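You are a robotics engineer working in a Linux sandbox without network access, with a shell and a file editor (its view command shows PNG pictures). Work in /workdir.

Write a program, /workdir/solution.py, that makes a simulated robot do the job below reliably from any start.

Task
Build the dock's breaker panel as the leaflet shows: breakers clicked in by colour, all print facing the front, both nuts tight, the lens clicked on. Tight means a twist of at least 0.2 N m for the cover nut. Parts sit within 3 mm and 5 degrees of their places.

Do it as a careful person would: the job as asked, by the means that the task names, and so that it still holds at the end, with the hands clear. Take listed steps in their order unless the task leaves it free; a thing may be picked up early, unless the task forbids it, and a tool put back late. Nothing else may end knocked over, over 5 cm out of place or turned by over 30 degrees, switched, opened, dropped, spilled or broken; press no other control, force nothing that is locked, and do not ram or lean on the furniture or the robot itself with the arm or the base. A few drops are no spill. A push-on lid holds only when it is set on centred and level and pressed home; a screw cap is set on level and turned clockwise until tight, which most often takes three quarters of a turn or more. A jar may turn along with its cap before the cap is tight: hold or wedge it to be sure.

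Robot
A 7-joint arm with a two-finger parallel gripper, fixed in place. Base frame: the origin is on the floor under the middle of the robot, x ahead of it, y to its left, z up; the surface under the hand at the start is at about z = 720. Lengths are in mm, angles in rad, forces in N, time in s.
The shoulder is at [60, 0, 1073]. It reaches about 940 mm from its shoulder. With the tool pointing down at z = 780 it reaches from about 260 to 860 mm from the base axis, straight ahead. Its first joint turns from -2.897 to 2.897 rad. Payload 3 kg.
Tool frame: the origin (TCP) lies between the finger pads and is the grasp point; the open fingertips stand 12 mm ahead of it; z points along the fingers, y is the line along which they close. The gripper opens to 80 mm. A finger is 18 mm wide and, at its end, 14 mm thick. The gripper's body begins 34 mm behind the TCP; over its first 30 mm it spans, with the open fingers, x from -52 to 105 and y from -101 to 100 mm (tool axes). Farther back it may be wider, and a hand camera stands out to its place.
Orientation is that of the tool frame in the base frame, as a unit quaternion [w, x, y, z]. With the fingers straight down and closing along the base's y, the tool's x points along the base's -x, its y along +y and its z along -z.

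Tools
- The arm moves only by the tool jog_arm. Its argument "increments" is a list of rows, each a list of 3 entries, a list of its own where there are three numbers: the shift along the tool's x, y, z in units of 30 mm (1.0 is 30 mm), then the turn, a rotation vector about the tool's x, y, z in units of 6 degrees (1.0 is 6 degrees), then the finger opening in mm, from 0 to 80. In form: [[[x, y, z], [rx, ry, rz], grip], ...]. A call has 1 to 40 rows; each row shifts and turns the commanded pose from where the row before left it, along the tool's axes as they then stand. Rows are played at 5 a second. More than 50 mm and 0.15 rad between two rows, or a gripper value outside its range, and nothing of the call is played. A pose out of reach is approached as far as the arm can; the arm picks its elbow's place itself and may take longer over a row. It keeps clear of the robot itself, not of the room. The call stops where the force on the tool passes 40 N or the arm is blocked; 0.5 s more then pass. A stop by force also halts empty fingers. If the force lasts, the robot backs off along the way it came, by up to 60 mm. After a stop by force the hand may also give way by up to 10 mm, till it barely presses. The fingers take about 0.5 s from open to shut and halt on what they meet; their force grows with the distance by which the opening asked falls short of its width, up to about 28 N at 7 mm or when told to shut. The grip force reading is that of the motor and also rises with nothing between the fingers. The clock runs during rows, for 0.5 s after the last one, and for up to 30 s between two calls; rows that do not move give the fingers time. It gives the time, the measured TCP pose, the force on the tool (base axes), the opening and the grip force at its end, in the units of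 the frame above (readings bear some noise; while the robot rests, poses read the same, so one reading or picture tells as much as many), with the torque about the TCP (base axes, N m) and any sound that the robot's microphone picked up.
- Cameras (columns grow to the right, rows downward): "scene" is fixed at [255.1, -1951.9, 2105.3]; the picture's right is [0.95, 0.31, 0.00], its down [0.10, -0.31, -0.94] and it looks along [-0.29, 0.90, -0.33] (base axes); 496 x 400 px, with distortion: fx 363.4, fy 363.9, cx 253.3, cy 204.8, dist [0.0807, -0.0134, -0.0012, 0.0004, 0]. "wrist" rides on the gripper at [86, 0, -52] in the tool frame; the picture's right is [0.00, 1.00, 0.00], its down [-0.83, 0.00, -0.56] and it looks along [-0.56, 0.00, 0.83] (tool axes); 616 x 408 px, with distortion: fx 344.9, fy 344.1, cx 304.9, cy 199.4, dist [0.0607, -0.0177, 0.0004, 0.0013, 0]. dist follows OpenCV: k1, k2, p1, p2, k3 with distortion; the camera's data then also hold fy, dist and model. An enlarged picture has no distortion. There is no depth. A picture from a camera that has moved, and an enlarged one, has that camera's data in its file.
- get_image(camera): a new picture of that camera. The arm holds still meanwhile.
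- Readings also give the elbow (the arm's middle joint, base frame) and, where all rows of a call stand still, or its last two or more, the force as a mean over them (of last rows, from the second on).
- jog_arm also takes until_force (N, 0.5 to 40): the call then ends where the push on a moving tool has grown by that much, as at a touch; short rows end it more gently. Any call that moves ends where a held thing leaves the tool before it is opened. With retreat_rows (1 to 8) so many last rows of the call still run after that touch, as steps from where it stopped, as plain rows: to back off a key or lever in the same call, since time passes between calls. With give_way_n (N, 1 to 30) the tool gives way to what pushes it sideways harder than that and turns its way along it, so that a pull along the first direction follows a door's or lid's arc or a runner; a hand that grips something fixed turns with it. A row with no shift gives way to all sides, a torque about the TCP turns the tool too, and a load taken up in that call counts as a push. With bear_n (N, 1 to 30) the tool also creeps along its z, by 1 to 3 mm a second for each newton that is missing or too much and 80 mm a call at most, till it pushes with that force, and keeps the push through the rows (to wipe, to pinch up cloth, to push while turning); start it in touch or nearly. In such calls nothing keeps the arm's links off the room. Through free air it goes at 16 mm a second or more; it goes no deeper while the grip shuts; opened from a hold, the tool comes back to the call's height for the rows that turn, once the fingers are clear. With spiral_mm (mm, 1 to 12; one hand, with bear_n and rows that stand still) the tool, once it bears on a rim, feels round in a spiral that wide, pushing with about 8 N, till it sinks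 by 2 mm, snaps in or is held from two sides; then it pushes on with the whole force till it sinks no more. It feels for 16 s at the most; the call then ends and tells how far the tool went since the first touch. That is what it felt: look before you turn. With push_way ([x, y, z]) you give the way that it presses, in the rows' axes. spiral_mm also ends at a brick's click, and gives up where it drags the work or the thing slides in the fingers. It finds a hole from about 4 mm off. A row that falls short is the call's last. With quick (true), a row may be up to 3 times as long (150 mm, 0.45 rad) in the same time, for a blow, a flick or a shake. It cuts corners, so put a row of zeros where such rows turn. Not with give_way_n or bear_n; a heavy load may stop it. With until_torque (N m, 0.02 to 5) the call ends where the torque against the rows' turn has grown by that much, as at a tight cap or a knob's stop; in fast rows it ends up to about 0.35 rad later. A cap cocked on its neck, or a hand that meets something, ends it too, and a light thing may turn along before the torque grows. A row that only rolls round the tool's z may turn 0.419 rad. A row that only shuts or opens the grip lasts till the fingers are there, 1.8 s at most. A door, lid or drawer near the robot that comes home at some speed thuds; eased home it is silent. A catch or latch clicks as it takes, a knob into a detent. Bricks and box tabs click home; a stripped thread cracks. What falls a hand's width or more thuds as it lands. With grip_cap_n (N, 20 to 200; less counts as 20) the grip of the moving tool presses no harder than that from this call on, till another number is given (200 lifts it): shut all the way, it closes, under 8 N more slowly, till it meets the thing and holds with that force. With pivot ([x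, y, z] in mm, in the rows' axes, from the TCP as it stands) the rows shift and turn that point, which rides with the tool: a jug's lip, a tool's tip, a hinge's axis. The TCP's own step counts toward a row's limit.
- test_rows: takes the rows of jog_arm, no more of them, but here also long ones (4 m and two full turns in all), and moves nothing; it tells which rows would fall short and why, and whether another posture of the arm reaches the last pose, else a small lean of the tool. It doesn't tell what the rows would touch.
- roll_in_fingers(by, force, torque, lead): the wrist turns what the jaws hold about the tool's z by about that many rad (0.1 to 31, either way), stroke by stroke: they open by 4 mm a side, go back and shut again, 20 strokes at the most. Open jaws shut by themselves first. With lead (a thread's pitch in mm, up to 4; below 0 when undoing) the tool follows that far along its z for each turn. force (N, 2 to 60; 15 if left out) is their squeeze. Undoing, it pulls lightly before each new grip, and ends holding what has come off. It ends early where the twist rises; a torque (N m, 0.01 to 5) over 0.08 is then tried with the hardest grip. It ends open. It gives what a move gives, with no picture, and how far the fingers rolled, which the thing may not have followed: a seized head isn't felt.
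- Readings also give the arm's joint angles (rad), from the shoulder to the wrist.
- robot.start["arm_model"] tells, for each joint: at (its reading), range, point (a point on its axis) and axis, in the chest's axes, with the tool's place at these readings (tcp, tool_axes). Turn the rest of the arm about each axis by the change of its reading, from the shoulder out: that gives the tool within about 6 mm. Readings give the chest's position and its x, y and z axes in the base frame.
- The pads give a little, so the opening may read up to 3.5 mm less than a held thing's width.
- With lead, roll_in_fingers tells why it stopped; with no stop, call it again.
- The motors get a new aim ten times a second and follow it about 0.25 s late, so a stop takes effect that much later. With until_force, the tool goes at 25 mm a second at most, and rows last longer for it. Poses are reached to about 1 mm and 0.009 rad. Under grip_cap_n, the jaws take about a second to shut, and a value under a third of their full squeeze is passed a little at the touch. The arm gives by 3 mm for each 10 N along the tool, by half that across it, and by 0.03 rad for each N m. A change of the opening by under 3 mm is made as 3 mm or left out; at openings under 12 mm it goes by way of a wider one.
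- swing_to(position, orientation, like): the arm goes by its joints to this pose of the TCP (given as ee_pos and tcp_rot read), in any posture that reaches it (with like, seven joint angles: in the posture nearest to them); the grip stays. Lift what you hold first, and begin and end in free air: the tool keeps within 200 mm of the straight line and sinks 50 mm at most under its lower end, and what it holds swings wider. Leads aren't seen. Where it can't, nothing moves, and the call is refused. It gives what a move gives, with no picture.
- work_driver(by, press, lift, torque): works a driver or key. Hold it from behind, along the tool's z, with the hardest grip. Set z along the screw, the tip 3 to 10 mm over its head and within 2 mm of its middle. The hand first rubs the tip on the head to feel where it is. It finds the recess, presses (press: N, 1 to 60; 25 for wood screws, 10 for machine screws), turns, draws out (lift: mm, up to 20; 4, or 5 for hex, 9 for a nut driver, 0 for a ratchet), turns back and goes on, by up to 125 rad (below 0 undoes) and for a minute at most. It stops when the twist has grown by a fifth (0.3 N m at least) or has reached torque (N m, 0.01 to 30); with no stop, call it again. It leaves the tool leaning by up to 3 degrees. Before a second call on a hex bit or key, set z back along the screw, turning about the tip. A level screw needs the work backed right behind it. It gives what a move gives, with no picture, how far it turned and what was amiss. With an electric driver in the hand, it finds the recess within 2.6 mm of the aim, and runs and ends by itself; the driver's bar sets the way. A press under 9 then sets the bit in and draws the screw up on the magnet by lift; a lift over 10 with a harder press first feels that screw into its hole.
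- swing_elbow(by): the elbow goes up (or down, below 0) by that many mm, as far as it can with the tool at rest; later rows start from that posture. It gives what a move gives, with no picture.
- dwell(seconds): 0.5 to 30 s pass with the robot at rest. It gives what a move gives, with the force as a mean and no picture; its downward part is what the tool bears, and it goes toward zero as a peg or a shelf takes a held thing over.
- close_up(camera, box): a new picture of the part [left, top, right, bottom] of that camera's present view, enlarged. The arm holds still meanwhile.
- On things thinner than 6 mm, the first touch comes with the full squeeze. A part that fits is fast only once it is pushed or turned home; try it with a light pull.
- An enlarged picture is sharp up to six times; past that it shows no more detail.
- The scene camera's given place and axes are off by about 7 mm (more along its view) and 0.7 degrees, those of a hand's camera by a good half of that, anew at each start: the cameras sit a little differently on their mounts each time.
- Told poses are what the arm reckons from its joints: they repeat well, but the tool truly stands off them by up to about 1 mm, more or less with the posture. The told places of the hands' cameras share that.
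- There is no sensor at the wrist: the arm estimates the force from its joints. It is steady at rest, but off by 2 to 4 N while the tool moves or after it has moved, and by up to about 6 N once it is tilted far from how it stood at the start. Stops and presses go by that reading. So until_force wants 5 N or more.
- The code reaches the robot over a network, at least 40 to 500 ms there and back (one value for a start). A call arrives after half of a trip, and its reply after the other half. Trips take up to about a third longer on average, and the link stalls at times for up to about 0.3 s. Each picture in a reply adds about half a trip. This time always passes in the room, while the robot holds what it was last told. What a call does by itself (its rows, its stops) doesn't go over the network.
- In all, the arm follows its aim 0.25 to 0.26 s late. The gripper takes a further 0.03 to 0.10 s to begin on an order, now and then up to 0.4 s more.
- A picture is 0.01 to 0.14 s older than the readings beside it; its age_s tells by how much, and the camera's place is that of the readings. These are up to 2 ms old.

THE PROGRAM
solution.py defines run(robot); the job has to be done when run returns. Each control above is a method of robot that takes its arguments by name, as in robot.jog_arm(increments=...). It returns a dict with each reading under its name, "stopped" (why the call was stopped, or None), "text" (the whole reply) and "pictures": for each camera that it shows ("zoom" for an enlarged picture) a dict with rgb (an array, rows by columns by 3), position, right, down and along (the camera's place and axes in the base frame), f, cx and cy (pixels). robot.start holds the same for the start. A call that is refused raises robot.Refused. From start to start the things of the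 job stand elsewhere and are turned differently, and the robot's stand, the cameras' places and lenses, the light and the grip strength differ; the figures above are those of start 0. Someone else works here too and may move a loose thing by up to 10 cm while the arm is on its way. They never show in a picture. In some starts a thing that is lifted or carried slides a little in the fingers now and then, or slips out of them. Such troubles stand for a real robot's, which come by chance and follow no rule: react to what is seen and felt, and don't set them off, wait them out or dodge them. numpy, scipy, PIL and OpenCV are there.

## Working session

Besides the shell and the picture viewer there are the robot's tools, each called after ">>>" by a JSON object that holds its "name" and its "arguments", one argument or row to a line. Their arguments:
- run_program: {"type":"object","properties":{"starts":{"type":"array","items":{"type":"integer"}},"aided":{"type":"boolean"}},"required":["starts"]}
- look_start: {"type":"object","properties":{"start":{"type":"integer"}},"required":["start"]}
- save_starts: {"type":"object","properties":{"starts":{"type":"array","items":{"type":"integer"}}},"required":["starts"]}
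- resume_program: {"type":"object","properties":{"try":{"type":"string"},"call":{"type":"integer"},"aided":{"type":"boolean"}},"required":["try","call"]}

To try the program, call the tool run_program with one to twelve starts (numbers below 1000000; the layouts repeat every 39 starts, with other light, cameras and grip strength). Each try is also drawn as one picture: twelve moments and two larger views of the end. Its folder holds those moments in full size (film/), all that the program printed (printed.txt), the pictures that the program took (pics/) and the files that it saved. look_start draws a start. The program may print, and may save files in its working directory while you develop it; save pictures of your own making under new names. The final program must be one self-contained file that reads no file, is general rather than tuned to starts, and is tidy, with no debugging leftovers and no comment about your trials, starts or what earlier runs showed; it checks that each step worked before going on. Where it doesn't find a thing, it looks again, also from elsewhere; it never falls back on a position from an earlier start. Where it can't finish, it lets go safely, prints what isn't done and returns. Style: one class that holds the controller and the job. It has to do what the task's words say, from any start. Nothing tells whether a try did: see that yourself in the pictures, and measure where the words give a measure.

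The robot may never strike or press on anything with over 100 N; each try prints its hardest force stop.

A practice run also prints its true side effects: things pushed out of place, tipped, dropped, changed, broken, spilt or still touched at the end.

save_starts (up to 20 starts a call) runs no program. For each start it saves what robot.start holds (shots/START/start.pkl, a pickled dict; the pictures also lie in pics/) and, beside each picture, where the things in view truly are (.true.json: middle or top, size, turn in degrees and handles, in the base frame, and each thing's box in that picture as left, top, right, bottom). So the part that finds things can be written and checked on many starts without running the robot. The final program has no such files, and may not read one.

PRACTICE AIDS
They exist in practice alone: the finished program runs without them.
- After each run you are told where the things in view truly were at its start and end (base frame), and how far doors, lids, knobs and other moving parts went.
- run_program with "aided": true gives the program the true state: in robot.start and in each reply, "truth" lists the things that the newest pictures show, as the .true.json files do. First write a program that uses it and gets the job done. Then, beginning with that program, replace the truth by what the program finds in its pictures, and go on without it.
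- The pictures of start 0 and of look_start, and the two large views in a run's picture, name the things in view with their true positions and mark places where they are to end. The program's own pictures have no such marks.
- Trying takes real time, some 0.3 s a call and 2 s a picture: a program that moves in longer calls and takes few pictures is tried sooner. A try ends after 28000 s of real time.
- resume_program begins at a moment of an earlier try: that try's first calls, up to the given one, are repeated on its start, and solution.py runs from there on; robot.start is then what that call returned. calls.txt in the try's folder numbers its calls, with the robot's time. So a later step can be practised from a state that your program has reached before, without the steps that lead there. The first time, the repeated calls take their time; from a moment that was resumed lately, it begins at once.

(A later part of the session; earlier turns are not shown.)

```bash
cd /workdir/dev; wc -l src/*.py; cat src/a_geometry.py src/b_parts.py
```

```text
  199 src/a_geometry.py
  198 src/b_parts.py
  371 src/c_vision.py
   55 src/d_arm.py
  151 src/e_plan.py
  460 src/f_job.py
 1434 total
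"""Builds the dock's breaker panel.

Every part is a known shape. The hand camera is calibrated on the case, the
shapes are fitted to its pictures, and each part is carried to its place by
the grasp that a height map of the table and the arm's reach allow.
Lengths are in mm and angles in degrees; a pose is a 4 x 4 matrix.
"""
from collections import namedtuple
from contextlib import suppress

import cv2
import numpy as np
from scipy.spatial.transform import Rotation


# ------------------------------------------------------------------ poses

def turn(axis, degrees):
    """A pose that only turns, about the axis 'x', 'y' or 'z'."""
    return pose(axes=Rotation.from_euler(axis, degrees, degrees=True).as_matrix())


def shift(x=0.0, y=0.0, z=0.0):
    """A pose that only shifts."""
    return pose((x, y, z))


def pose(position=(0, 0, 0), axes=np.eye(3)):
    result = np.eye(4)
    result[:3, :3], result[:3, 3] = axes, position
    return result


def nudge(step):
    """The pose of a small step: a shift and a rotation vector in rad."""
    return pose(step[:3], Rotation.from_rotvec(step[3:]).as_matrix())


def inverse(frame):
    return np.linalg.inv(frame)


def carry(frames, points):
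    """Points given in a frame, or in each of a stack of frames, in its parent."""
    return points @ np.swapaxes(frames[..., :3, :3], -1, -2) + frames[..., None, :3, 3]


def unit(vectors):
    return vectors / (np.linalg.norm(vectors, axis=-1, keepdims=True) + 1e-12)


def wrap(degrees, middle=0.0):
    return (degrees - middle + 180) % 360 - 180 + middle


def yaw_of(frame):
    return np.degrees(np.arctan2(frame[1, 0], frame[0, 0]))


def tilt_of(frames):
    """The angle between a pose's z and the vertical, up or down."""
    return np.degrees(np.arccos(np.minimum(np.abs(frames[..., 2, 2]), 1)))


def gap_between(first, second):
    """The distance and the angle between two poses."""
    cosine = (np.trace(first[:3, :3].T @ second[:3, :3]) - 1) / 2
    return (np.linalg.norm(first[:3, 3] - second[:3, 3]),
            np.degrees(np.arccos(np.clip(cosine, -1, 1))))


UP = np.array([0.0, 0.0, 1.0])
FINGERS_DOWN = turn('y', 180)
CAMERA = shift(86, 0, -52) @ turn('y', -34.2) @ turn('z', 90)


# ----------------------------------------------------------------- shapes

Solid = namedtuple('Solid', 'low high paint planes')
Shape = namedtuple('Shape', 'solids edges tangents flanks spots normals paints corners')


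def solid(outline, bottom, top, paint, top_outline=None):
    """A convex body between two level outlines."""
    top_outline = outline if top_outline is None else top_outline
    low = np.c_[outline, np.full(len(outline), bottom)]
    high = np.c_[top_outline, np.full(len(outline), top)]
    sides = unit(np.cross(np.roll(low, -1, 0) - low, high - low))
    planes = np.r_[np.c_[sides, (sides * low).sum(1)], [[0, 0, 1, top], [0, 0, -1, -bottom]]]
    return Solid(low, high, paint, planes)


def oblong(width, depth, at=(0, 0)):
    return np.array([[-1, -1], [1, -1], [1, 1], [-1, 1]]) / 2 * (width, depth) + at


def block(width, depth, bottom, top, paint, at=(0, 0)):
    return solid(oblong(width, depth, at), bottom, top, paint)


def drum(radius, bottom, top, paint, at=(0, 0), top_radius=None, sides=12):
    angles = (np.arange(sides) + 0.5) * 2 * np.pi / sides
    circle = np.c_[np.cos(angles), np.sin(angles)]
    return solid(circle * radius + at, bottom, top, paint, circle * (top_radius or radius) + at)


def walls(width, depth, thickness, bottom, top, paint, at=(0, 0)):
    """Four walls round a hollow of the given size."""
    return [part for side in (-0.5, 0.5) for part in (
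        block(thickness, depth, bottom, top, paint, (at[0] + side * (width + thickness), at[1])),
        block(width + 2 * thickness, thickness, bottom, top, paint,
              (at[0], at[1] + side * (depth + thickness))))]


def paint_inside(solids, points):
    """The paint of the solid that holds each point; '' in the air."""
    found = np.full(len(points), '', dtype='U8')
    for body in solids:
        found[(points @ body.planes[:, :3].T < body.planes[:, 3]).all(1)] = body.paint
    return found


def edge_points(body, solids, spacing):
    """Points on those edges of a solid that show, with tangents and flanks.

    The flanks are the normals of the two faces at an edge of a round side,
    which shows only as an outline; they are zero at a sharp edge.
    """
    count, normals = len(body.low), body.planes[:, :3]
    for k in range(count):
        after, before = (k + 1) % count, (k - 1) % count
        lines = [(body.high[k], body.high[after], normals[-2], False)]
        if body.high[k, 2] - body.low[k, 2] > 1.5:
            lines += [(body.low[k], body.low[after], normals[-1], False),
                      (body.low[k], body.high[k], normals[before], count > 4)]
        for start, end, other, rounded in lines:
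            steps = max(1, round(np.linalg.norm(end - start) / spacing))
            points = start + np.outer((np.arange(steps) + 0.5) / steps, end - start)
            first, second = (paint_inside(solids, points + 0.02 * side * (normals[k] - other))
                             for side in (1, -1))
            outer = paint_inside(solids, points + 0.02 * (normals[k] + other))
            flush = (outer == '') & ((first == body.paint) ^ (second == body.paint))
            buried = (outer != '') & (first != '') & (second != '')
            for point in points[~buried & (rounded | ~flush)]:
                yield point, unit(end - start), np.array([normals[k], other]) * rounded


def surface_points(body, solids, spacing):
    """Points on the open faces of a solid, with their normals and paint."""
    count = len(body.low)
    faces = [(body.low[k], body.low[(k + 1) % count], body.high[k], body.high[(k + 1) % count])
             for k in range(count)]
    faces += [ring[[0, count // 4, 3 * count // 4, count // 2]] for ring in (body.high, body.low)]
    for (a, b, c, d), normal in zip(faces, body.planes[:, :3]):
        steps = [round(np.linalg.norm(end - a) / spacing + 0.2) for end in (b, c)]
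        s, t = (grid.reshape(-1, 1) for grid in np.meshgrid(
            *[(np.arange(n) + 0.5) / max(n, 1) for n in steps]))
        points = (a + s * (b - a)) * (1 - t) + (c + s * (d - c)) * t
        for point in points[paint_inside(solids, points + 0.02 * normal) == '']:
            yield point, normal, body.paint


def shape(solids, spacing=2.0):
    edges = [item for body in solids for item in edge_points(body, solids, spacing)]
    spots = [item for body in solids for item in surface_points(body, solids, 1.6 * spacing)]
    corners = np.concatenate([np.r_[body.low, body.high] for body in solids])
    return Shape(solids, *map(np.array, zip(*edges)), *map(np.array, zip(*spots)), corners)


def joined(form, other, offset):
    """A shape with another one added to it at an offset."""
    solids = [Solid(body.low + offset, body.high + offset, body.paint,
                    body.planes + np.outer(body.planes[:, :3] @ offset, (0, 0, 0, 1)))
              for body in other.solids]
    moved = other._replace(edges=other.edges + offset, spots=other.spots + offset,
                           corners=other.corners + offset)
    return Shape(form.solids + solids, *map(np.concatenate, zip(form[1:], moved[1:])))


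def middle_of(form, frame):
    return carry(frame, (form.corners.min(0) + form.corners.max(0))[None] / 2)[0]


def resting(form, rest):
    """The pose of a shape that lies so on the level z = 0, with its middle over the origin."""
    return shift(*-middle_of(form, rest)[:2], -carry(rest, form.corners)[:, 2].min()) @ rest


def hidden(solids, points, eye):
    """Which points the solids hide from the eye."""
    rays, result = unit(eye - points), np.zeros(len(points), bool)
    for body in solids:
        if body.high[0, 2] - body.low[0, 2] > 0.5:
            slope = rays @ body.planes[:, :3].T + 1e-9
            reach = (body.planes[:, 3] - 0.02 - points @ body.planes[:, :3].T) / slope
            enters = np.where(slope < 0, reach, 0).max(1)
            result |= enters < np.where(slope > 0, reach, np.inf).min(1)
    return result


# ------------------------------------------------------ the panel's parts
# The case's frame lies on the board under its middle: x to the right, y to
# the back. A part's frame lies under the middle of its foot, likewise.

TABLE_Z, BOARD_Z = 720.0, 729.0
PITCH, FLOOR, POCKET, RIM = 25.4, 4.4, 12.0, 36.0
SLOTS = {'dark': -2.5 * PITCH, 'white': -PITCH, 'red': 0.0,
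         'yellow': PITCH, 'blue': 2 * PITCH, 'green': 3 * PITCH}
STUDS = [(-103, -56), (103, 56)]
LAMP = (-95, 52)


def labels(y, depth, level):
    return [block(23.4 + PITCH * (paint == 'dark'), depth, level, level + 0.1, paint, (x, y))
            for paint, x in SLOTS.items()]


def case_solids():
    solids = [block(250, 160, 0, FLOOR, 'grey'), *walls(244, 154, 3, FLOOR, RIM, 'grey'),
              *labels(-35, 12, FLOOR)]
    for paint, x in SLOTS.items():
        solids += walls(21.6 + PITCH * (paint == 'dark'), 49.2, 1.9, FLOOR, 11.6, 'dark', (x, 0))
        solids.append(block(12, 24, FLOOR, FLOOR + 0.1, 'copper', (x, 0)))
    for length, y, paint in ((101.2, 55, 'white'), (71.2, -55, 'green')):
        solids += walls(length, 13.2, 3, FLOOR, 16, paint, (0, y))
        solids.append(block(length, 13.2, FLOOR, POCKET, paint, (0, y)))
    return solids + [drum(3, FLOOR, 52, 'grey', at) for at in STUDS]


def cover_solids():
    return [*(block(250, 61.6, 0, 3, 'grey', (0, y)) for y in (-49.2, 49.2)),
            *(block(35.2, 36.8, 0, 3, 'grey', (x, 0)) for x in (-107.4, 107.4)),
            *(drum(3.6, 3, 3.1, 'dark', at) for at in STUDS), *labels(27, 10, 3),
            block(100, 24, 3, 3.1, 'yellow', (0, 56)), block(49, 11.6, 3, 26, 'dark', (0, -46)),
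            drum(7.6, 3, 12, 'white', LAMP)]


def breaker_solids(paint):
    """A chamfered foot, a body and a nose, whose rounded edges show as a slight taper."""
    extra = PITCH * (paint == 'dark')
    if paint == 'white':
        top = block(9, 8, 41, 42.2, 'green', (0, 4))
    else:
        top = block(13.6 + extra, 9.5, 41, 48.8, 'grey' if extra else 'dark', (0, 4))
    return [solid(oblong(17.4 + extra, 45), 0, 1.6, 'dark', oblong(20.2 + extra, 47.8)),
            block(20.4 + extra, 48, 1.6, 7.7, 'dark'), block(23.7 + extra, 53.6, 7.7, 15.6, 'dark'),
            solid(oblong(23.6 + extra, 53.6), 15.6, 30.1, paint, oblong(23 + extra, 53.2)),
            solid(oblong(22.2 + extra, 33.3), 30.1, 41, paint, oblong(21.6 + extra, 33)),
            top, *(drum(3.1, 30.1, 30.2, 'brass', (x, 22)) for x in {-extra / 2, extra / 2})]


def bar_solids(length, screws, paint):
    places = np.linspace(8 - length / 2, length / 2 - 8, screws)
    return [block(length, 12, 0, 16, paint), *(drum(3.3, 16, 17.4, 'steel', (x, 0)) for x in places)]


def nut_solids():
    return [drum(6, 0, 5, 'brass'), drum(13, 5, 16, 'brass'), drum(3.3, 16, 16.1, 'dark')]


def lens_solids():
    return [drum(12, 0, 13, 'orange', sides=24), drum(12, 13, 17, 'orange', top_radius=8, sides=24)]


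def finger_solids(opening):
    """The two fingers in the tool's frame, each a pad and a slanted shank."""
    solids = []
    for side in (-1, 1):
        pad = block(18, 14.5, -6, 12, 'dark', (0, side * (opening / 2 + 7.25)))
        root = block(21, 15, -34, -22, 'white', (0, side * (opening / 2 + 19)))
        solids += [pad, root, solid(root.low[:, :2], -22, -6, 'white', pad.low[:, :2])]
    return solids


def hand_solids():
    """The gripper's body, its camera and the wrist, in the tool's frame."""
    return [solid(oblong(62, 204), -50, -34, 'white', oblong(40, 202)), block(62, 204, -100, -50, 'white'),
            block(24, 80, -85, -45, 'white', (-41, 0)), block(76, 32, -85, -66, 'white', (68, 0)),
            solid(oblong(32, 32, (90, 0)), -66, -49, 'white', oblong(4, 32, (94, 0))),
            drum(48, -220, -100, 'white')]


# Grasps give the tool's pose in a part's frame as it picks the part and as it then holds it,
# which differ where the shutting pads swivel the part; the opening before and after; and
# whether the part can be put in its seat so.
Grasps = namedtuple('Grasps', 'picks holds openings widths costs seating')


def pinches(axes, width, centres, cost=0.0, seating=False, swivel=0):
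    """Grasps that close along the y of some axes, with the fingertips a little past a centre."""
    angles = range(-35, 36, 5) if seating or swivel else range(0, 360, 5)
    ways = np.array([axes @ FINGERS_DOWN @ turn('y', angle) @ turn('z', flip)
                     for angle in angles for flip in (0, 180)])
    opening = min(width + 11 + 0.6 * abs(swivel), 80)
    return [(shift(*centre) @ swivelled @ way, shift(*centre) @ way, opening, width,
             cost + 0.15 * back + 0.2 * rank, seating)
            for swivelled in [turn('z', swivel)] for rank, centre in enumerate(centres)
            for back in ((3, 5, 7) if seating else (3, 6, 9, 12)) for way in ways @ shift(z=-back)]


ALONG_X, ALONG_Y, ALONG_Z = turn('z', 90), np.eye(4), turn('x', 90)


def breaker_grasps(width):
    return (pinches(ALONG_Y, 33.4, [(0, 0, 39.5)], seating=True)
            + pinches(ALONG_Y, 53.6, [(x, 0, z) for x in (0, -5, 5) for z in (19, 24)])
            + pinches(ALONG_X, width, [(0, 0, 22), (0, -14, 19), (0, 14, 19)], 1)
            + pinches(ALONG_Z, 41, [(0, -14, 20.5)], 2)
            + pinches(ALONG_Z, 30.1, [(0, -29, 15), (0, 29, 15)], 4))


def bar_grasps(length):
    along = [(x * length, 0, 8) for x in (0, -0.4, 0.4)]
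    grasps = (pinches(ALONG_Y, 12, [(0, 0, 17)], seating=True)
              + pinches(ALONG_Y, 12, along, 1) + pinches(ALONG_Z, 16, along, 1))
    for swivel in (-40, -20, 20, 40):
        grasps += pinches(ALONG_Y, 12, [(0, 0, 9)], abs(swivel) / 10, swivel=swivel)
    if length < 75:
        grasps += pinches(ALONG_X, length, [(0, 0, 15)], 2, seating=True)
        grasps += pinches(ALONG_X, length, [(0, 0, 8)], 1)
    return grasps


def round_grasps(width):
    return [grasp for yaw in range(0, 180, 30)
            for grasp in pinches(turn('z', yaw), width, [(0, 0, 13)], seating=True)
            + pinches(turn('z', yaw), width, [(0, 0, 9)], 1)]


# A part has a shape; the paint and the place of its most telling patch; the turn about its z
# that leaves it as it was; the ways it can rest, each with the number of quarter turns that it
# takes to stand it up (3 for a slanted rest, in which it is never set down); its grasps; its seat in the case; and the heights over the seat at which
# it meets what guides it, and at which it stops when it has gone in; and what then fixes it.
Part = namedtuple('Part', 'shape paint patch period rests grasps seat entry stop fixing')
UPRIGHT, ON_SIDE, ON_END, UPSIDE_DOWN = np.eye(4), turn('y', 90), turn('x', 90), turn('x', 180)


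def make_part(solids, paint, patch, period, rests, grasps, seat, entry, stop, fixing=None):
    spacing = 4 if len(solids) > 12 else 2
    return Part(shape(solids, spacing), paint, patch, period, [(UPRIGHT, 0), *rests],
                Grasps(*map(np.array, zip(*grasps))) if grasps else None, shift(*seat), entry, stop, fixing)


def make_parts():
    """The case and its parts, in the leaflet's order."""
    parts = {'case': make_part(case_solids(), 'green', (0, -55, 12), 360, [], [], (0, 0, 0), 0, 0)}
    for paint, x in SLOTS.items():
        name = {'dark': 'main breaker', 'white': 'surge module'}.get(paint, paint + ' breaker')
        rests = [(ON_SIDE, 1), (ON_END, 1), (UPSIDE_DOWN, 2), (turn('x', 154), 3), (turn('x', -134), 3)]
        parts[name] = make_part(breaker_solids(paint), paint, (0, 0, 28), 360, rests,
                                breaker_grasps(23.7 + PITCH * (paint == 'dark')), (x, 0, FLOOR), 7.2, 3, 'click')
    for name, length, screws, paint, y, rests in (
            ('ground bar', 70, 5, 'brass', -55, [(ON_END, 1), (UPSIDE_DOWN, 2)]),
            ('neutral bar', 100, 7, 'steel', 55, [(ON_SIDE, 1), (ON_END, 2), (UPSIDE_DOWN, 2)])):
        parts[name] = make_part(bar_solids(length, screws, paint), paint, (0, 0, 10), 180, rests,
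                                bar_grasps(length), (0, y, POCKET), 4, 0)
    parts['cover'] = make_part(cover_solids(), 'yellow', (0, 56, 3), 360, [],
                               pinches(ALONG_Y, 11.6, [(0, -46, 15)], seating=True), (0, 0, RIM), 17, 0.5)
    rests = [(ON_END, 1), (UPSIDE_DOWN, 2)]
    for name, stud in zip(('front nut', 'back nut'), STUDS):
        parts[name] = make_part(nut_solids(), 'brass', (0, 0, 12), 30, rests, round_grasps(25),
                                (*stud, RIM + 3), 14, 6.5, 'thread')
    parts['lens'] = make_part(lens_solids(), 'orange', (0, 0, 10), 30, rests, round_grasps(23.5),
                              (*LAMP, RIM + 3), 10, 1.0, 'click')
    return parts


def with_part(case, part):
    """The case with a part in its seat; a coloured breaker becomes its telling patch."""
    case = case._replace(shape=joined(case.shape, part.shape, part.seat[:3, 3]))
    if part.paint in ('red', 'blue'):
        return case._replace(paint=part.paint, patch=part.seat[:3, 3] + part.patch)
    return case


def alike(part):
    """The turns that leave a part as it was."""
    return np.array([turn('z', yaw) for yaw in range(0, 360, part.period)])


def nearest_twin(part, frame, other):
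    """Of the poses in which a part looks the same, the one that is turned least from another.

    Front and back tell only on a part that stands.
    """
    twins = [*frame @ alike(part)] + [frame @ turn('z', 180)] * int(frame[2, 2] < 0.7)
    return min(twins, key=lambda twin: gap_between(twin, other)[1])


def seats_of(part, case):
    return case @ part.seat @ alike(part)[::3 if part.period < 90 else 1]


def turns_to_stand(part, frame):
    twins = frame @ np.r_[alike(part), [turn('z', 180)]]
    return min(2, max(part.rests, key=lambda item: (twins[:, 2, :3] @ item[0][2, :3]).max())[1])
```

```bash
cd /workdir/dev; cat src/c_vision.py
```

```text
# ----------------------------------------------------------------- vision

# Paints as log(red / green), log(blue / green) and log(brightness): middle and spread.
PAINTS = {
    'red': ((1.05, -0.15, 4.8), (0.30, 0.22, 0.7)),
    'yellow': ((0.15, -1.25, 5.1), (0.14, 0.40, 0.7)),
    'blue': ((-0.55, 0.65, 4.8), (0.28, 0.25, 0.7)),
    'green': ((-0.62, -0.45, 4.7), (0.22, 0.18, 0.7)),
    'orange': ((0.60, -1.10, 5.3), (0.18, 0.45, 0.6)),
    'copper': ((0.46, -0.38, 5.1), (0.20, 0.18, 0.6)),
    'brass': ((0.22, -0.72, 5.1), (0.15, 0.24, 0.6)),
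    'steel': ((0.07, -0.05, 5.0), (0.08, 0.11, 0.5)),
    'white': ((0.03, -0.04, 5.3), (0.07, 0.08, 0.3)),
    'grey': ((0.00, 0.00, 4.9), (0.06, 0.08, 0.45)),
    'dark': ((0.02, 0.00, 3.6), (0.13, 0.14, 0.5)),
    'wood': ((0.18, -0.29, 5.0), (0.07, 0.09, 0.5)),
    'table': ((-0.14, -0.07, 4.7), (0.06, 0.07, 0.5)),
}
PAINT_INDEX = {paint: k for k, paint in enumerate(PAINTS)}

View = namedtuple('View', 'told focal centre colours image clear paints grain')
Sighting = namedtuple('Sighting', 'view points planes weights')


def make_view(picture, distance, cast):
    """Prepares a picture of things at about that distance, taken with that colour cast.

    clear marks the pixels that count, paints tells how much each
    pixel looks like each paint, and grain gives the way that edges run.
    """
    axes = np.array([picture[name] for name in ('right', 'down', 'along')]).T
    rgb = np.asarray(picture['rgb'], np.float32)[..., :3]
    image = cv2.GaussianBlur(16 * np.sqrt(rgb + 4), (0, 0), 0.8)
    logs = np.log(cv2.GaussianBlur(rgb, (0, 0), 0.8) + 10)
    colours = np.dstack([logs[..., 0] - logs[..., 1], logs[..., 2] - logs[..., 1], logs.max(2)])
    likeness = np.dstack([
        np.exp(-0.5 * np.square((colours - np.float32(np.add(middle, cast))) / np.float32(spread)).sum(2))
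        for middle, spread in PAINTS.values()])
    paints = likeness / (likeness + likeness[..., -2:].sum(2, keepdims=True) + 0.06)
    dy, dx = np.gradient(image, axis=(0, 1))
    grain = np.dstack([(dy * dy - dx * dx).sum(2), -2 * (dx * dy).sum(2)])
    grain /= (dx * dx + dy * dy).sum(2, keepdims=True) + 25
    blur = max(1.0, 1.2 * picture['f'] / distance)
    return View(pose(picture['position'], Rotation.from_matrix(axes).as_matrix()), float(picture['f']),
                np.float32([picture['cx'], picture['cy']]), colours, image,
                np.pad(np.ones(np.subtract(rgb.shape[:2], 4), np.uint8), 2), paints,
                cv2.GaussianBlur(grain, (0, 0), blur) * max(1.0, 0.7 * blur))


def mask_out(view, corners, margin):
    """Marks a convex body, given in the camera's frame, as hiding what lies behind it."""
    around = margin * np.array([[1, 0, 0], [-1, 0, 0], [0, 1, 0], [0, -1, 0]])
    outline = pixels(view, (corners[:, None] + around).reshape(-1, 3))
    cv2.fillConvexPoly(view.clear, cv2.convexHull(np.int32(np.clip(outline, -9000, 9000))), 0)


def pixels(view, points):
    """Where points, given in the camera's frame, show in the picture."""
    return points[..., :2] * (view.focal / np.maximum(points[..., 2:], 1)) + view.centre


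def lookup(image, places, *layer):
    rows = np.clip(places[..., 1] + 0.5, 0, image.shape[0] - 1).astype(np.intp)
    columns = np.clip(places[..., 0] + 0.5, 0, image.shape[1] - 1).astype(np.intp)
    return image[(rows, columns, *layer)]


def nearest_edges(view, places, normals, reach):
    """The offset along each normal to a clear edge nearby, and how clear it is (0 to 1)."""
    offsets = np.arange(-int(reach) - 3, int(reach) + 4)
    line = places[:, None] + offsets[:, None] * normals[:, None]
    across = (normals[:, ::-1] * (1, -1))[:, None]
    profile = sum(cv2.remap(view.image, np.float32(line + side * across), None, cv2.INTER_LINEAR,
                            borderMode=cv2.BORDER_REPLICATE) for side in (-1.5, 0, 1.5)) / 3
    slope = np.linalg.norm(profile[:, 2:] - profile[:, :-2], axis=2) / 2
    before, here, after, offsets = slope[:, :-2], slope[:, 1:-1], slope[:, 2:], offsets[2:-2]
    clarity = np.where((here >= before) & (here > after) & (here > 1.5), here / (here + 4), 0)
    best = np.arange(len(places)), (clarity * np.exp(-(offsets / reach) ** 2)).argmax(1)
    bend = np.minimum((before - 2 * here + after)[best], -1e-3)
    return offsets[best[1]] + np.clip((before - after)[best] / (2 * bend), -1, 1), clarity[best]


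def in_sight(view, mount, form, frame, points, others):
    """Which points of a shape neither it, nor the fingers, nor other things hide."""
    camera = view.told @ mount
    seen = lookup(view.clear, pixels(view, carry(inverse(camera) @ frame, points))) > 0
    for other, place in [(form, frame), *others]:
        local = inverse(place)
        seen[seen] = ~hidden(other.solids, carry(local @ frame, points[seen]), (local @ camera)[:3, 3])
    return seen


def edges_in_sight(view, mount, form, frame, others):
    eye = (inverse(frame) @ view.told @ mount)[:3, 3]
    facing = np.einsum('nfk,nk->nf', form.flanks, eye - form.edges)
    return (facing.prod(1) <= 0) & in_sight(view, mount, form, frame, form.edges, others)


def sight(view, mount, form, frame, shown, reach):
    """Matches a shape's edges to the picture's: each point should lie in a plane through the eye."""
    local = inverse(view.told @ mount) @ frame
    points = form.edges[shown]
    if not len(points):
        return Sighting(view, points, points, np.zeros(0))
    seen = carry(local, points)
    places = pixels(view, seen)
    along = unit(pixels(view, carry(local, points + 0.1 * form.tangents[shown])) - places)
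    normals = along[:, ::-1] * (1, -1)
    reach = max(1.5, reach * view.focal / np.median(seen[:, 2]))
    offsets, clarity = nearest_edges(view, places, normals, reach)
    rays = (places + offsets[:, None] * normals - view.centre) / view.focal
    return Sighting(view, points, unit(np.c_[normals, -(normals * rays).sum(1)]), clarity)


def misses(sighting, mount, frame):
    return (carry(inverse(sighting.view.told @ mount) @ frame, sighting.points) * sighting.planes).sum(1)


def adjust(sightings, mount, frame, axes, play, moved, scale):
    """One robust least-squares step of a thing's pose and of the camera's mount.

    The thing shifts along and turns about the given axes; play holds how far
    each of the twelve values may be off (mm and degrees), moved their steps so far.
    """
    stiffness = (np.maximum(play, 1e-4) * np.tile(np.repeat([1, np.pi / 180], 3), 2)) ** -2.0
    matrix, pull = np.diag(stiffness), stiffness * moved
    for sighting in sightings:
        camera, planes = sighting.view.told @ mount, sighting.planes
        miss = misses(sighting, mount, frame)
        turned = planes @ (inverse(axes) @ camera)[:3, :3].T
        slopes = np.c_[turned, np.cross(carry(inverse(axes) @ frame, sighting.points), turned), -planes,
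                       -np.cross(carry(inverse(camera) @ frame, sighting.points), planes)]
        weights = sighting.weights / (1 + (miss / scale) ** 2) * 1000 / max(len(miss), 100)
        matrix += slopes.T @ (slopes * weights[:, None])
        pull += slopes.T @ (miss * weights)
    step = -np.linalg.solve(matrix, pull)
    return mount @ nudge(step[6:]), axes @ nudge(step[:6]) @ inverse(axes) @ frame, moved + step


def fit(views, mount, form, frame, play, reaches, others=(), axes=None):
    """Draws a shape onto the edges in the pictures, looking for them ever nearer."""
    if axes is None:
        axes = pose(carry(frame, form.corners).mean(0))
    play, moved = np.r_[play, np.zeros(12 - len(play))], np.zeros(12)
    for k, reach in enumerate(reaches):
        if k in (0, len(reaches) - 2):
            shown = [edges_in_sight(view, mount, form, frame, others) for view in views]
        sightings = [sight(view, mount, form, frame, mask, reach) for view, mask in zip(views, shown)]
        for _ in range(2):
            mount, frame, moved = adjust(sightings, mount, frame, axes, play, moved, reach / 4)
    return frame, mount


def runs_along(view, places, x, y):
    """How well the picture's edges at some places run along the unit vectors (x, y), from -1 to 1."""
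    grain = lookup(view.grain, places)
    return grain[..., 0] * (x * x - y * y) + grain[..., 1] * 2 * x * y


def edge_matches(view, mount, form, frame, others):
    """For each edge point in sight: the axis that it runs along, its weight, and how well it is matched."""
    local, shown = inverse(view.told @ mount) @ frame, edges_in_sight(view, mount, form, frame, others)
    points, tangents = form.edges[shown], form.tangents[shown]
    sighting, places = sight(view, mount, form, frame, shown, 1), pixels(view, carry(local, points))
    along = unit(pixels(view, carry(local, points + 0.1 * tangents)) - places)
    slack = max(0.5, 0.8 * local[2, 3] / view.focal)
    match = (np.minimum(1.5 * sighting.weights, 1) * np.exp(-(misses(sighting, mount, frame) / slack) ** 2)
             * np.clip(runs_along(view, places, *along.T) + 0.6, 0, 1))
    end_on = (tangents * unit(inverse(local)[:3, 3] - points)).sum(1)
    return np.abs(tangents).argmax(1), 1 - end_on ** 2, match


def paint_matches(view, mount, form, frame, others):
    """For each spot in sight: its paint, its weight, and how well it is matched."""
    local = inverse(view.told @ mount) @ frame
    shown = (unit(inverse(local)[:3, 3] - form.spots) * form.normals).sum(1) > 0.25
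    shown[shown] = in_sight(view, mount, form, frame, form.spots[shown], others)
    layers = np.array([PAINT_INDEX[paint] for paint in form.paints[shown]], int)
    return (layers, 0.2 + np.maximum(form.normals[shown] @ frame[2, :3], 0),
            lookup(view.paints, pixels(view, carry(local, form.spots[shown])), layers))


def agreement(views, mount, form, frame, others=()):
    """How well the pictures bear out a shape's edges and paints at a pose, from 0 to 1.

    Both are averaged in groups, so that small features tell beside large ones.
    """
    score = 1.0
    for matches, power in ((edge_matches, 1), (paint_matches, 0.5)):
        groups, weights, values = map(np.concatenate, zip(
            *(matches(view, mount, form, frame, others) for view in views)))
        if len(groups) < 25 * power:
            return 0.0
        sizes = np.bincount(groups, weights)
        means = (np.bincount(groups, weights * values) + 0.1 * sizes + 0.2) / (1.1 * sizes + 1)
        score *= np.exp(power * np.average(np.log(means), weights=np.sqrt(sizes)))
    return score


def without(view, mount, things):
    """A view in which the pixels of known things don't count."""
    view = view._replace(clear=view.clear.copy())
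    for form, frame in things:
        mask_out(view, carry(inverse(view.told @ mount) @ frame, form.corners), 0)
    return view


def evenly(mask, count):
    indices = np.flatnonzero(mask)
    return np.random.default_rng(0).permutation(indices)[:count]


def rough_scores(views, mount, form, rest, frames):
    """A quick score of many poses, from the paints and edges that show from above."""
    eye = rest[2, :3] * 1e4
    top = (form.normals @ rest[2, :3] > 0.3) & ~hidden(form.solids, form.spots, eye)
    spots = np.concatenate([evenly(top & (form.paints == paint), 2 + int(np.sqrt(count)))
                            for paint, count in zip(*np.unique(form.paints[top], return_counts=True))])
    layers = np.array([PAINT_INDEX[paint] for paint in form.paints[spots]])
    edges = evenly((np.abs(form.tangents @ rest[2, :3]) < 0.5) & ~hidden(form.solids, form.edges, eye)
                   & ((form.flanks @ rest[2, :3]).prod(1) <= 0), 60)
    sums = np.zeros((4, len(frames)))
    for view in views:
        local = np.float32(inverse(view.told @ mount) @ frames)
        near = np.abs(pixels(view, local[:, :3, 3]) - np.array(view.clear.shape[::-1]) / 2)
        near = (near < np.array(view.clear.shape[::-1]) * 0.6).all(1)
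        places = pixels(view, carry(local[near], np.float32(form.spots[spots])))
        clear = lookup(view.clear, places)
        sums[:2, near] += (clear * lookup(view.paints, places, layers)).mean(1), clear.mean(1)
        places = pixels(view, carry(local[near], np.float32(form.edges[edges])))
        x, y = np.moveaxis(local[near, :2, :3] @ np.float32(form.tangents[edges].T), 1, 0)
        clear = lookup(view.clear, places)
        sums[2:, near] += (clear * runs_along(view, places, x, y)).mean(1), clear.mean(1)
    return sums[0] / (sums[1] + 0.15) * (0.25 + sums[2] / (sums[3] + 0.15))


def guesses(views, mount, part, ground, rest):
    """A few likely poses of a part that rests in the given way on one of the ground points."""
    form, random = part.shape, np.random.default_rng(0)
    lying = resting(form, rest)
    patch = carry(lying, np.array([part.patch]))[0]
    lying = shift(-patch[0], -patch[1]) @ lying
    sums = np.zeros((2, len(ground)))
    for view in views:
        places = pixels(view, carry(inverse(view.told @ mount), ground + patch[2] * UP))
        likeness = cv2.blur(np.ascontiguousarray(view.paints[..., PAINT_INDEX[part.paint]]), (5, 5))
        sums += lookup(view.clear, places) * np.array([lookup(likeness, places), np.ones(len(ground))])
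    likeness = sums[0] / (sums[1] + 0.1)
    ground = ground[evenly(likeness > max(0.15, 0.4 * likeness.max(initial=0)), 500)]
    if not len(ground):
        return []
    step = min(15.0, 800 / np.ptp(form.corners[:, :2], axis=0).max())
    yaws = np.arange(0, part.period if rest is UPRIGHT else 360, step)
    states = np.c_[np.repeat(ground, len(yaws), 0), np.tile(yaws, len(ground))]
    for spread in (2.0, 1.2, 0.7, 0):
        frames = np.tile(np.eye(4), (len(states), 1, 1))
        frames[:, :3, :3] = Rotation.from_rotvec(np.outer(states[:, 3], UP), degrees=True).as_matrix()
        frames[:, :3, 3] = states[:, :3]
        frames = frames @ lying
        order = np.argsort(-rough_scores(views, mount, form, rest, frames))
        if spread:
            squares = np.unique(states[order, :2] // 50, axis=0, return_inverse=True)[1].ravel()
            ranks = np.cumsum(squares[:2000, None] == np.unique(squares[:2000]), 0)
            ranks = ranks[np.arange(len(ranks)), np.unique(squares[:2000], return_inverse=True)[1]]
            best = states[order[:2000][ranks <= 30][:150]]
            jitter = random.normal(size=(10, *best.shape)) * (1, 1, 0, step / 4) * spread
            states = np.r_[best, (best + jitter).reshape(-1, 4)]
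    found = []
    for frame in frames[order[:1200]]:
        near = [gap for gap in (gap_between(frame, other) for other in found) if gap[0] < 60]
        if len(near) < 3 and all(far > 6 or (turned > 25 and part.period > 90) for far, turned in near):
            found.append(frame)
        if len(found) == 7:
            break
    return found


# How far a fit may shift (mm) and turn (degrees) a thing, and how well a find must score.
LEVEL, LEANING = (9, 9, 0.3, 0.2, 0.2, 20), (9, 9, 6, 12, 12, 20)
GONE, FAINT, FOUND, SURE, PLAIN = 0.18, 0.25, 0.32, 0.45, 0.55


def best_of(finds):
    return max(finds, key=lambda find: find[0], default=(0.0, None))


def settle(views, mount, part, frame, others, chart):
    """Fits a resting part, level or leaning and either way round. Gives its score and pose.

    A lean is readily believed only where the map shows something to lean on.
    """
    form = part.shape
    level, _ = fit(views, mount, form, frame, LEVEL, (4, 3, 2, 1.2, 0.8), others)
    leaning, _ = fit(views, mount, form, level, LEANING, (4, 3, 3, 2, 2, 1.2, 0.8), others)
    uneven = chart and np.ptp(height_at(chart, carry(level, form.spots), ROOMY)) > 1
    _, frame = best_of([(agreement(views, mount, form, level, others), level),
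                        ((0.9 if uneven else 0.7) * agreement(views, mount, form, leaning, others), leaning)])
    twins = [fit(views, mount, form, frame @ turn('z', flip), LEVEL, (1.2, 0.8), others)[0]
             for flip in (0, 180)[:1 + (part.period == 360)]]
    return best_of((agreement(views, mount, form, twin, others), twin) for twin in twins)


def locate(views, mount, part, ground, others=(), chart=None, hint=None):
    """The best score and pose of a part that rests on one of the ground points, clear of the others."""
    def merit(find):
        middle = middle_of(part.shape, find[1])[None]
        taken = any(paint_inside(form.solids, carry(inverse(frame), middle))[0] for form, frame in others)
        return 0.0 if taken else find[0] * 0.87 ** turns_to_stand(part, find[1])

    finds = []
    if hint is not None:
        finds.append(settle(views, mount, part, hint, others, chart))
        if finds[0][0] > PLAIN and merit(finds[0]):
            return finds[0]
    on_things = ground[:, 2].min(initial=1e3) > BOARD_Z + 1
    unknown = views if on_things else [without(view, mount, others) for view in views]
    for rest, _ in part.rests:
        rough = [fit(views, mount, part.shape, frame, LEVEL, (4, 2.5, 1.5))[0]
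                 for frame in guesses(unknown, mount, part, ground, rest)]
        rough.sort(key=lambda frame: -agreement(views, mount, part.shape, frame, others))
        finds += [settle(views, mount, part, frame, others, chart) for frame in rough[:2]]
        if max(map(merit, finds), default=0) > SURE and (rest is not UPRIGHT or hint is not None):
            break
    return max(filter(merit, finds), key=merit, default=(0.0, None))


def locate_held(view, mount, part, tool, held, others):
    """The score and the pose in the tool's frame of a part that may have slid in the fingers.

    A swivel between the pads hardly shows, so it counts only where it fits much better.
    """
    finds, pads = [], tool @ shift(z=4)
    slides = [shift(x, 0, z) @ turn('y', angle) for z in (0, 5, 10) for x in (0, -6, 6)
              for angle in (0, -12, 12)]
    for slide, swivel in [(slides[0], 0.1)] + [(slide, 2) for slide in slides]:
        play = (2, 1, 2, 0.2, swivel, 0.3 if part.period > 90 else 0.1)
        frame, _ = fit([view], mount, part.shape, pads @ slide @ inverse(pads) @ tool @ held, play,
                       (3, 2, 1.2, 0.8, 0.5), others, pads)
        finds.append((agreement([view], mount, part.shape, frame, others), inverse(tool) @ frame))
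        if len(finds) == 2 and best_of(finds)[0] > SURE:
            break
    return finds[0] if finds[0][0] > 0.8 * best_of(finds)[0] else best_of(finds)


def calibrate(views, form, frames):
    """The camera's mount and a thing's pose, from the poses that it seems to have in each view."""
    mount, frame, moved = np.eye(4), frames[0], np.zeros(12)
    sightings = [sight(view, mount, form, own, edges_in_sight(view, mount, form, own, ()), 1)
                 for view, own in zip(views, frames)]
    play = np.array([30, 30, 8, 1, 1, 10, 8, 8, 8, 1, 1, 1])
    for scale in (20, 10, 3, 1, 0.5):
        mount, frame, moved = adjust(sightings, mount, frame, pose(frame[:3, 3]), play, moved, scale)
    level = shift(*frame[:2, 3], BOARD_Z) @ turn('z', yaw_of(frame))
    return fit(views, mount, form, level, (9, 9, 0.3, 0.05, 0.05, 5, 8, 8, 8, 1, 1, 1),
               (2, 1.5, 1, 0.8, 0.6))


def grid(frame, left, right, front, back, spacing):
    """Points over a rectangle in a frame's level plane."""
    x, y = np.meshgrid(np.arange(left, right, spacing), np.arange(front, back, spacing))
    return carry(frame, np.c_[x.ravel(), y.ravel(), np.zeros(x.size)])


def colour_cast(views, mount, form, frame):
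    """The tint that the light and the camera give to the grey of a shape."""
    grey, tints = form.spots[(form.paints == 'grey') & (form.normals[:, 2] > 0.9)], []
    for view in views:
        shown = grey[in_sight(view, mount, form, frame, grey, ())]
        tints += list(lookup(view.colours, pixels(view, carry(inverse(view.told @ mount) @ frame, shown))))
    return np.median(tints, 0) * (1, 1, 0)
```

```bash
cd /workdir/dev; cat src/d_arm.py src/e_plan.py
```

```text
# -------------------------------------------------------------------- arm

Arm = namedtuple('Arm', 'at limits points axes tool')


def make_arm(start):
    model, chest = start['arm_model'], pose(start['chest position'], np.array(start['chest axes']).T)
    tool = pose(model['tcp'], Rotation.from_matrix(np.array(model['tool_axes']).T).as_matrix())
    return Arm(np.array(model['at']), np.array(model['range']), carry(chest, np.array(model['point'])),
               unit(np.array(model['axis']) @ chest[:3, :3].T), chest @ tool)


def links(arm, joints):
    """For each row of joint angles: the tool's pose, and each joint's point and axis."""
    frames, points, axes = np.tile(np.eye(4), (len(joints), 1, 1)), [], []
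    for angles, point, axis in zip((joints - arm.at).T, arm.points, arm.axes):
        points.append(carry(frames, point[None])[:, 0])
        axes.append(frames[:, :3, :3] @ axis)
        step = np.tile(np.eye(4), (len(joints), 1, 1))
        step[:, :3, :3] = Rotation.from_rotvec(np.outer(angles, axis)).as_matrix()
        step[:, :3, 3] = point - step[:, :3, :3] @ point
        frames = frames @ step
    return frames @ arm.tool, np.stack(points, 1), np.stack(axes, 1)


def postures(arm, tools):
    """Elbow-up joint angles for tool poses, and how far each is from a limit (rad; -1 out of reach)."""
    wrists = tools[:, :3, 3] - 210 * tools[:, :3, 2] - arm.points[0]
    middle, free = np.degrees(arm.limits[6].mean()), [0, 1, 3, 4, 5, 6]
    joints = np.tile([0, 0.3, 0, 1.9, 0, 1, 0], (len(tools), 1))
    joints[:, 0] = np.arctan2(wrists[:, 1], wrists[:, 0])
    joints[:, 6] = joints[:, 0] - np.arctan2(-tools[:, 0, 1], tools[:, 1, 1])
    for _ in range(20):
        now, points, axes = links(arm, joints)
        twist = Rotation.from_matrix(tools[:, :3, :3] @ np.swapaxes(now[:, :3, :3], 1, 2))
        miss = np.c_[tools[:, :3, 3] - now[:, :3, 3], 300 * twist.as_rotvec()]
        slopes = np.concatenate([np.cross(axes, now[:, None, :3, 3] - points), 300 * axes], 2)[:, free]
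        step = np.linalg.solve(slopes @ np.swapaxes(slopes, 1, 2) + 200 * np.eye(6),
                               slopes @ miss[..., None])[..., 0]
        joints[:, free] += step / np.maximum(1, np.abs(step).max(1, keepdims=True) / 0.4)
    joints[:, 6] = np.radians(wrap(np.degrees(joints[:, 6]), middle))
    room = np.c_[joints - arm.limits[:, 0], arm.limits[:, 1] - joints, joints[:, [3, 5]] - (0.55, 0.1)]
    return joints, np.where(np.linalg.norm(miss, axis=1) < 1, room.min(1), -1)


def rows_between(start, end, opening, stride=30.0, degrees=7.5):
    """Rows for jog_arm that lead the tool straight from one pose to another."""
    twist = Rotation.from_matrix(start[:3, :3].T @ end[:3, :3]).as_rotvec(degrees=True)
    way = start[:3, :3].T @ (end[:3, 3] - start[:3, 3])
    count = int(np.ceil(max(np.linalg.norm(way) / stride, np.linalg.norm(twist) / degrees, 1)))
    turned = Rotation.from_rotvec(np.outer(np.arange(count) / count, twist), degrees=True)
    return [[list(step / count / 30), list(twist / count / 6), float(opening)]
            for step in turned.inv().apply(way).reshape(-1, 3)]


# --------------------------------------------------------------- planning

BOARD = (-390, 410, -112, 172)
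REACH = np.array([640, 480])
SPOTS = [(x, y) for y in (-175, -200) for x in range(-400, 401, 80)]

# A map holds the height of whatever stands at each millimetre of the board's frame, in layers
# that leave ever more room round things.
Map = namedtuple('Map', 'frame layers')
MARGINS = SNUG, FAIR, ROOMY, WIDE = 0, 2, 5, 15


def make_map(board, things):
    """The map of the table, the board, the leaflet behind it and things (shape, pose) on them."""
    x, y = np.meshgrid(*(np.arange(-far, far + 1, dtype=np.float32) for far in REACH))
    heights = np.where((x > BOARD[0]) & (x < BOARD[1]) & (y > BOARD[2]) & (y < BOARD[3]),
                       np.float32(BOARD_Z), np.float32(TABLE_Z))
    heights += (x < 70) * np.clip(1.5 * (y - 188), 0, 280) + 150 * (np.abs(x) > 540)
    for form, frame in things:
        for body in form.solids:
            corners = carry(frame, np.r_[body.low, body.high])
            cells = carry(inverse(board), corners)[:, :2] + REACH
            low = np.clip(np.int32(cells.min(0)) - 1, 0, 2 * REACH)
            window = heights[low[1]:int(cells[:, 1].max()) + 2, low[0]:int(cells[:, 0].max()) + 2]
            if window.size:
                outline = cv2.convexHull(np.int32(np.round(cells - low)))
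                np.maximum(window, cv2.fillConvexPoly(np.zeros_like(window), outline, corners[:, 2].max()),
                           out=window)
    return Map(board, {margin: cv2.dilate(heights, np.ones((2 * margin + 1,) * 2, np.uint8))
                       for margin in MARGINS})


def height_at(chart, points, margin=SNUG):
    local = inverse(chart.frame)
    return lookup(chart.layers[margin], points[..., :2] @ local[:2, :2].T + local[:2, 3] + REACH)


def outline_points(solids, spacing):
    form = shape(solids, spacing)
    return np.float32(np.r_[form.edges, form.spots, form.corners])


FINGER_POINTS = outline_points(finger_solids(0.01), 3.5)
HAND_POINTS = outline_points(hand_solids(), 7)


def hand_points(opening):
    spread = np.outer(np.sign(FINGER_POINTS[:, 1]), (0, opening / 2, 0))
    return np.float32(np.r_[FINGER_POINTS + spread, HAND_POINTS])


def headroom(chart, frames, points, margin):
    """For each pose: how far the points that ride with it stay above the map."""
    placed = carry(np.float32(frames), np.float32(points))
    return (placed[..., 2] - height_at(chart, placed, margin)).min(-1, initial=1e3)


def hand_costs(chart, tools, openings):
    """What speaks against the open hand at each of these poses; infinite where it doesn't fit."""
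    costs = np.where((tools[:, 2, 2] < -0.5) & (np.abs(tools[:, 2, 1]) < 0.4), tilt_of(tools) / 15, np.inf)
    for opening in np.unique(openings):
        some, points = np.isfinite(costs) & (openings == opening), hand_points(opening)
        fair, roomy = (headroom(chart, tools[some], points, margin) for margin in (FAIR, ROOMY))
        costs[some] += np.where(fair > 1.5, 0.5 * np.maximum(3 - fair, 0) + 1.0 * (roomy < 1.5), np.inf)
    return costs


def grasp_costs(chart, arm, tools, openings):
    costs = hand_costs(chart, tools, openings)
    some = np.isfinite(costs)
    costs[some] += reach_costs(arm, tools[some]) + reach_costs(arm, shift(z=100) @ tools[some])
    return costs


def reach_costs(arm, tools):
    if not len(tools):
        return np.zeros(0)
    room = postures(arm, tools)[1]
    return np.where(room > 0.08, 5 * np.maximum(0.3 - room, 0), np.inf)


def seat_costs(chart, arm, tools, widths):
    """What speaks against the shut hand at each of these poses in the case."""
    room = np.array([headroom(chart, tool, hand_points(width), SNUG) for tool, width in zip(tools, widths)])
    costs = tilt_of(tools) / 10 + reach_costs(arm, tools) + reach_costs(arm, shift(z=80) @ tools)
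    return np.where(room > 0.5, costs, np.inf)


# A move takes a part, with one of its grasps, to a pose: its seat, or a spot on the table.
Move = namedtuple('Move', 'pick hold opening width goal seating')
# A load is a part in the fingers: its pose in the tool's frame, and the pose it was taken from.
Load = namedtuple('Load', 'name held width origin')


def plan(arm, board, things, case, part, frame, whim=0.0, tight=False):
    """The next move that brings a part nearer to its seat, or None.

    whim shuffles the ranking of the grasps; tight lets the fingers pass close by things.
    """
    chart, bare = make_map(board, [*things, (part.shape, frame)]), make_map(board, things)
    grasps = part.grasps._replace(openings=part.grasps.openings - 6 * tight)
    if tight:
        chart.layers[FAIR] = chart.layers[SNUG]
    costs = (grasps.costs + whim * np.random.default_rng(int(10 * whim)).random(len(grasps.costs))
             + grasp_costs(chart, arm, frame @ grasps.picks, grasps.openings))
    moves = []
    usable = np.flatnonzero(np.isfinite(costs) & grasps.seating)
    for seat in seats_of(part, case) if len(usable) else []:
        totals = costs[usable] + seat_costs(bare, arm, seat @ grasps.holds[usable], grasps.widths[usable])
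        best = usable[totals.argmin()]
        moves.append((totals.min(), Move(*(field[best] for field in grasps[:4]), seat, True)))
    total, move = min(moves, key=lambda item: item[0], default=(np.inf, None))
    if np.isfinite(total):
        return move
    here = carry(inverse(board), middle_of(part.shape, frame)[None])[0, :2]
    most = turns_to_stand(part, frame) - (np.linalg.norm(np.array(SPOTS) - here, axis=1).min() < 6)
    for turns in range(most + 1):
        rests = [rest @ flip for rest, count in part.rests if count == turns
                 for flip in (np.eye(4), turn('z', 180))[:1 + (turns == 1)]]
        for move in set_downs(arm, bare, part, rests, grasps._replace(costs=costs))[:8]:
            if plan(arm, board, things, case, part, move.goal):
                return move
    return None


def set_downs(arm, chart, part, rests, grasps):
    """Moves that put a part on a free spot of the table in one of the given ways, the best first."""
    spots = np.array([chart.frame @ shift(*spot, TABLE_Z - BOARD_Z) @ turn('z', yaw)
                      for spot in SPOTS for yaw in range(0, 360, 30)])
    spot_costs = 3 * np.minimum(*(reach_costs(arm, spots @ shift(z=30) @ FINGERS_DOWN @ turn('z', flip))
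                                  for flip in (0, 180)))
    usable, found = np.flatnonzero(np.isfinite(grasps.costs)), []
    for rest in rests:
        goals = spots @ resting(part.shape, rest)
        free = headroom(chart, goals, part.shape.edges, WIDE) > -1
        alone = chart.frame @ shift(0, -320, TABLE_Z - BOARD_Z) @ resting(part.shape, rest)
        costs = grasps.costs[usable] + hand_costs(make_map(chart.frame, [(part.shape, alone)]),
                                                  alone @ grasps.holds[usable], grasps.openings[usable])
        for k in np.argsort(costs)[:min(6, np.isfinite(costs).sum())]:
            pick, hold, opening, width = (field[usable[k]] for field in grasps[:4])
            totals = costs[k] + spot_costs[free] + grasp_costs(chart, arm, goals[free] @ hold,
                                                               np.full(free.sum(), opening))
            found += [(total, Move(pick, hold, opening, width, goal, False))
                      for total, goal in zip(totals, goals[free]) if np.isfinite(total)]
    moves = []
    for _, move in sorted(found, key=lambda item: item[0]):
        if all(gap_between(move.goal, other.goal)[1] > 10 for other in moves):
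            moves.append(move)
    return moves
```

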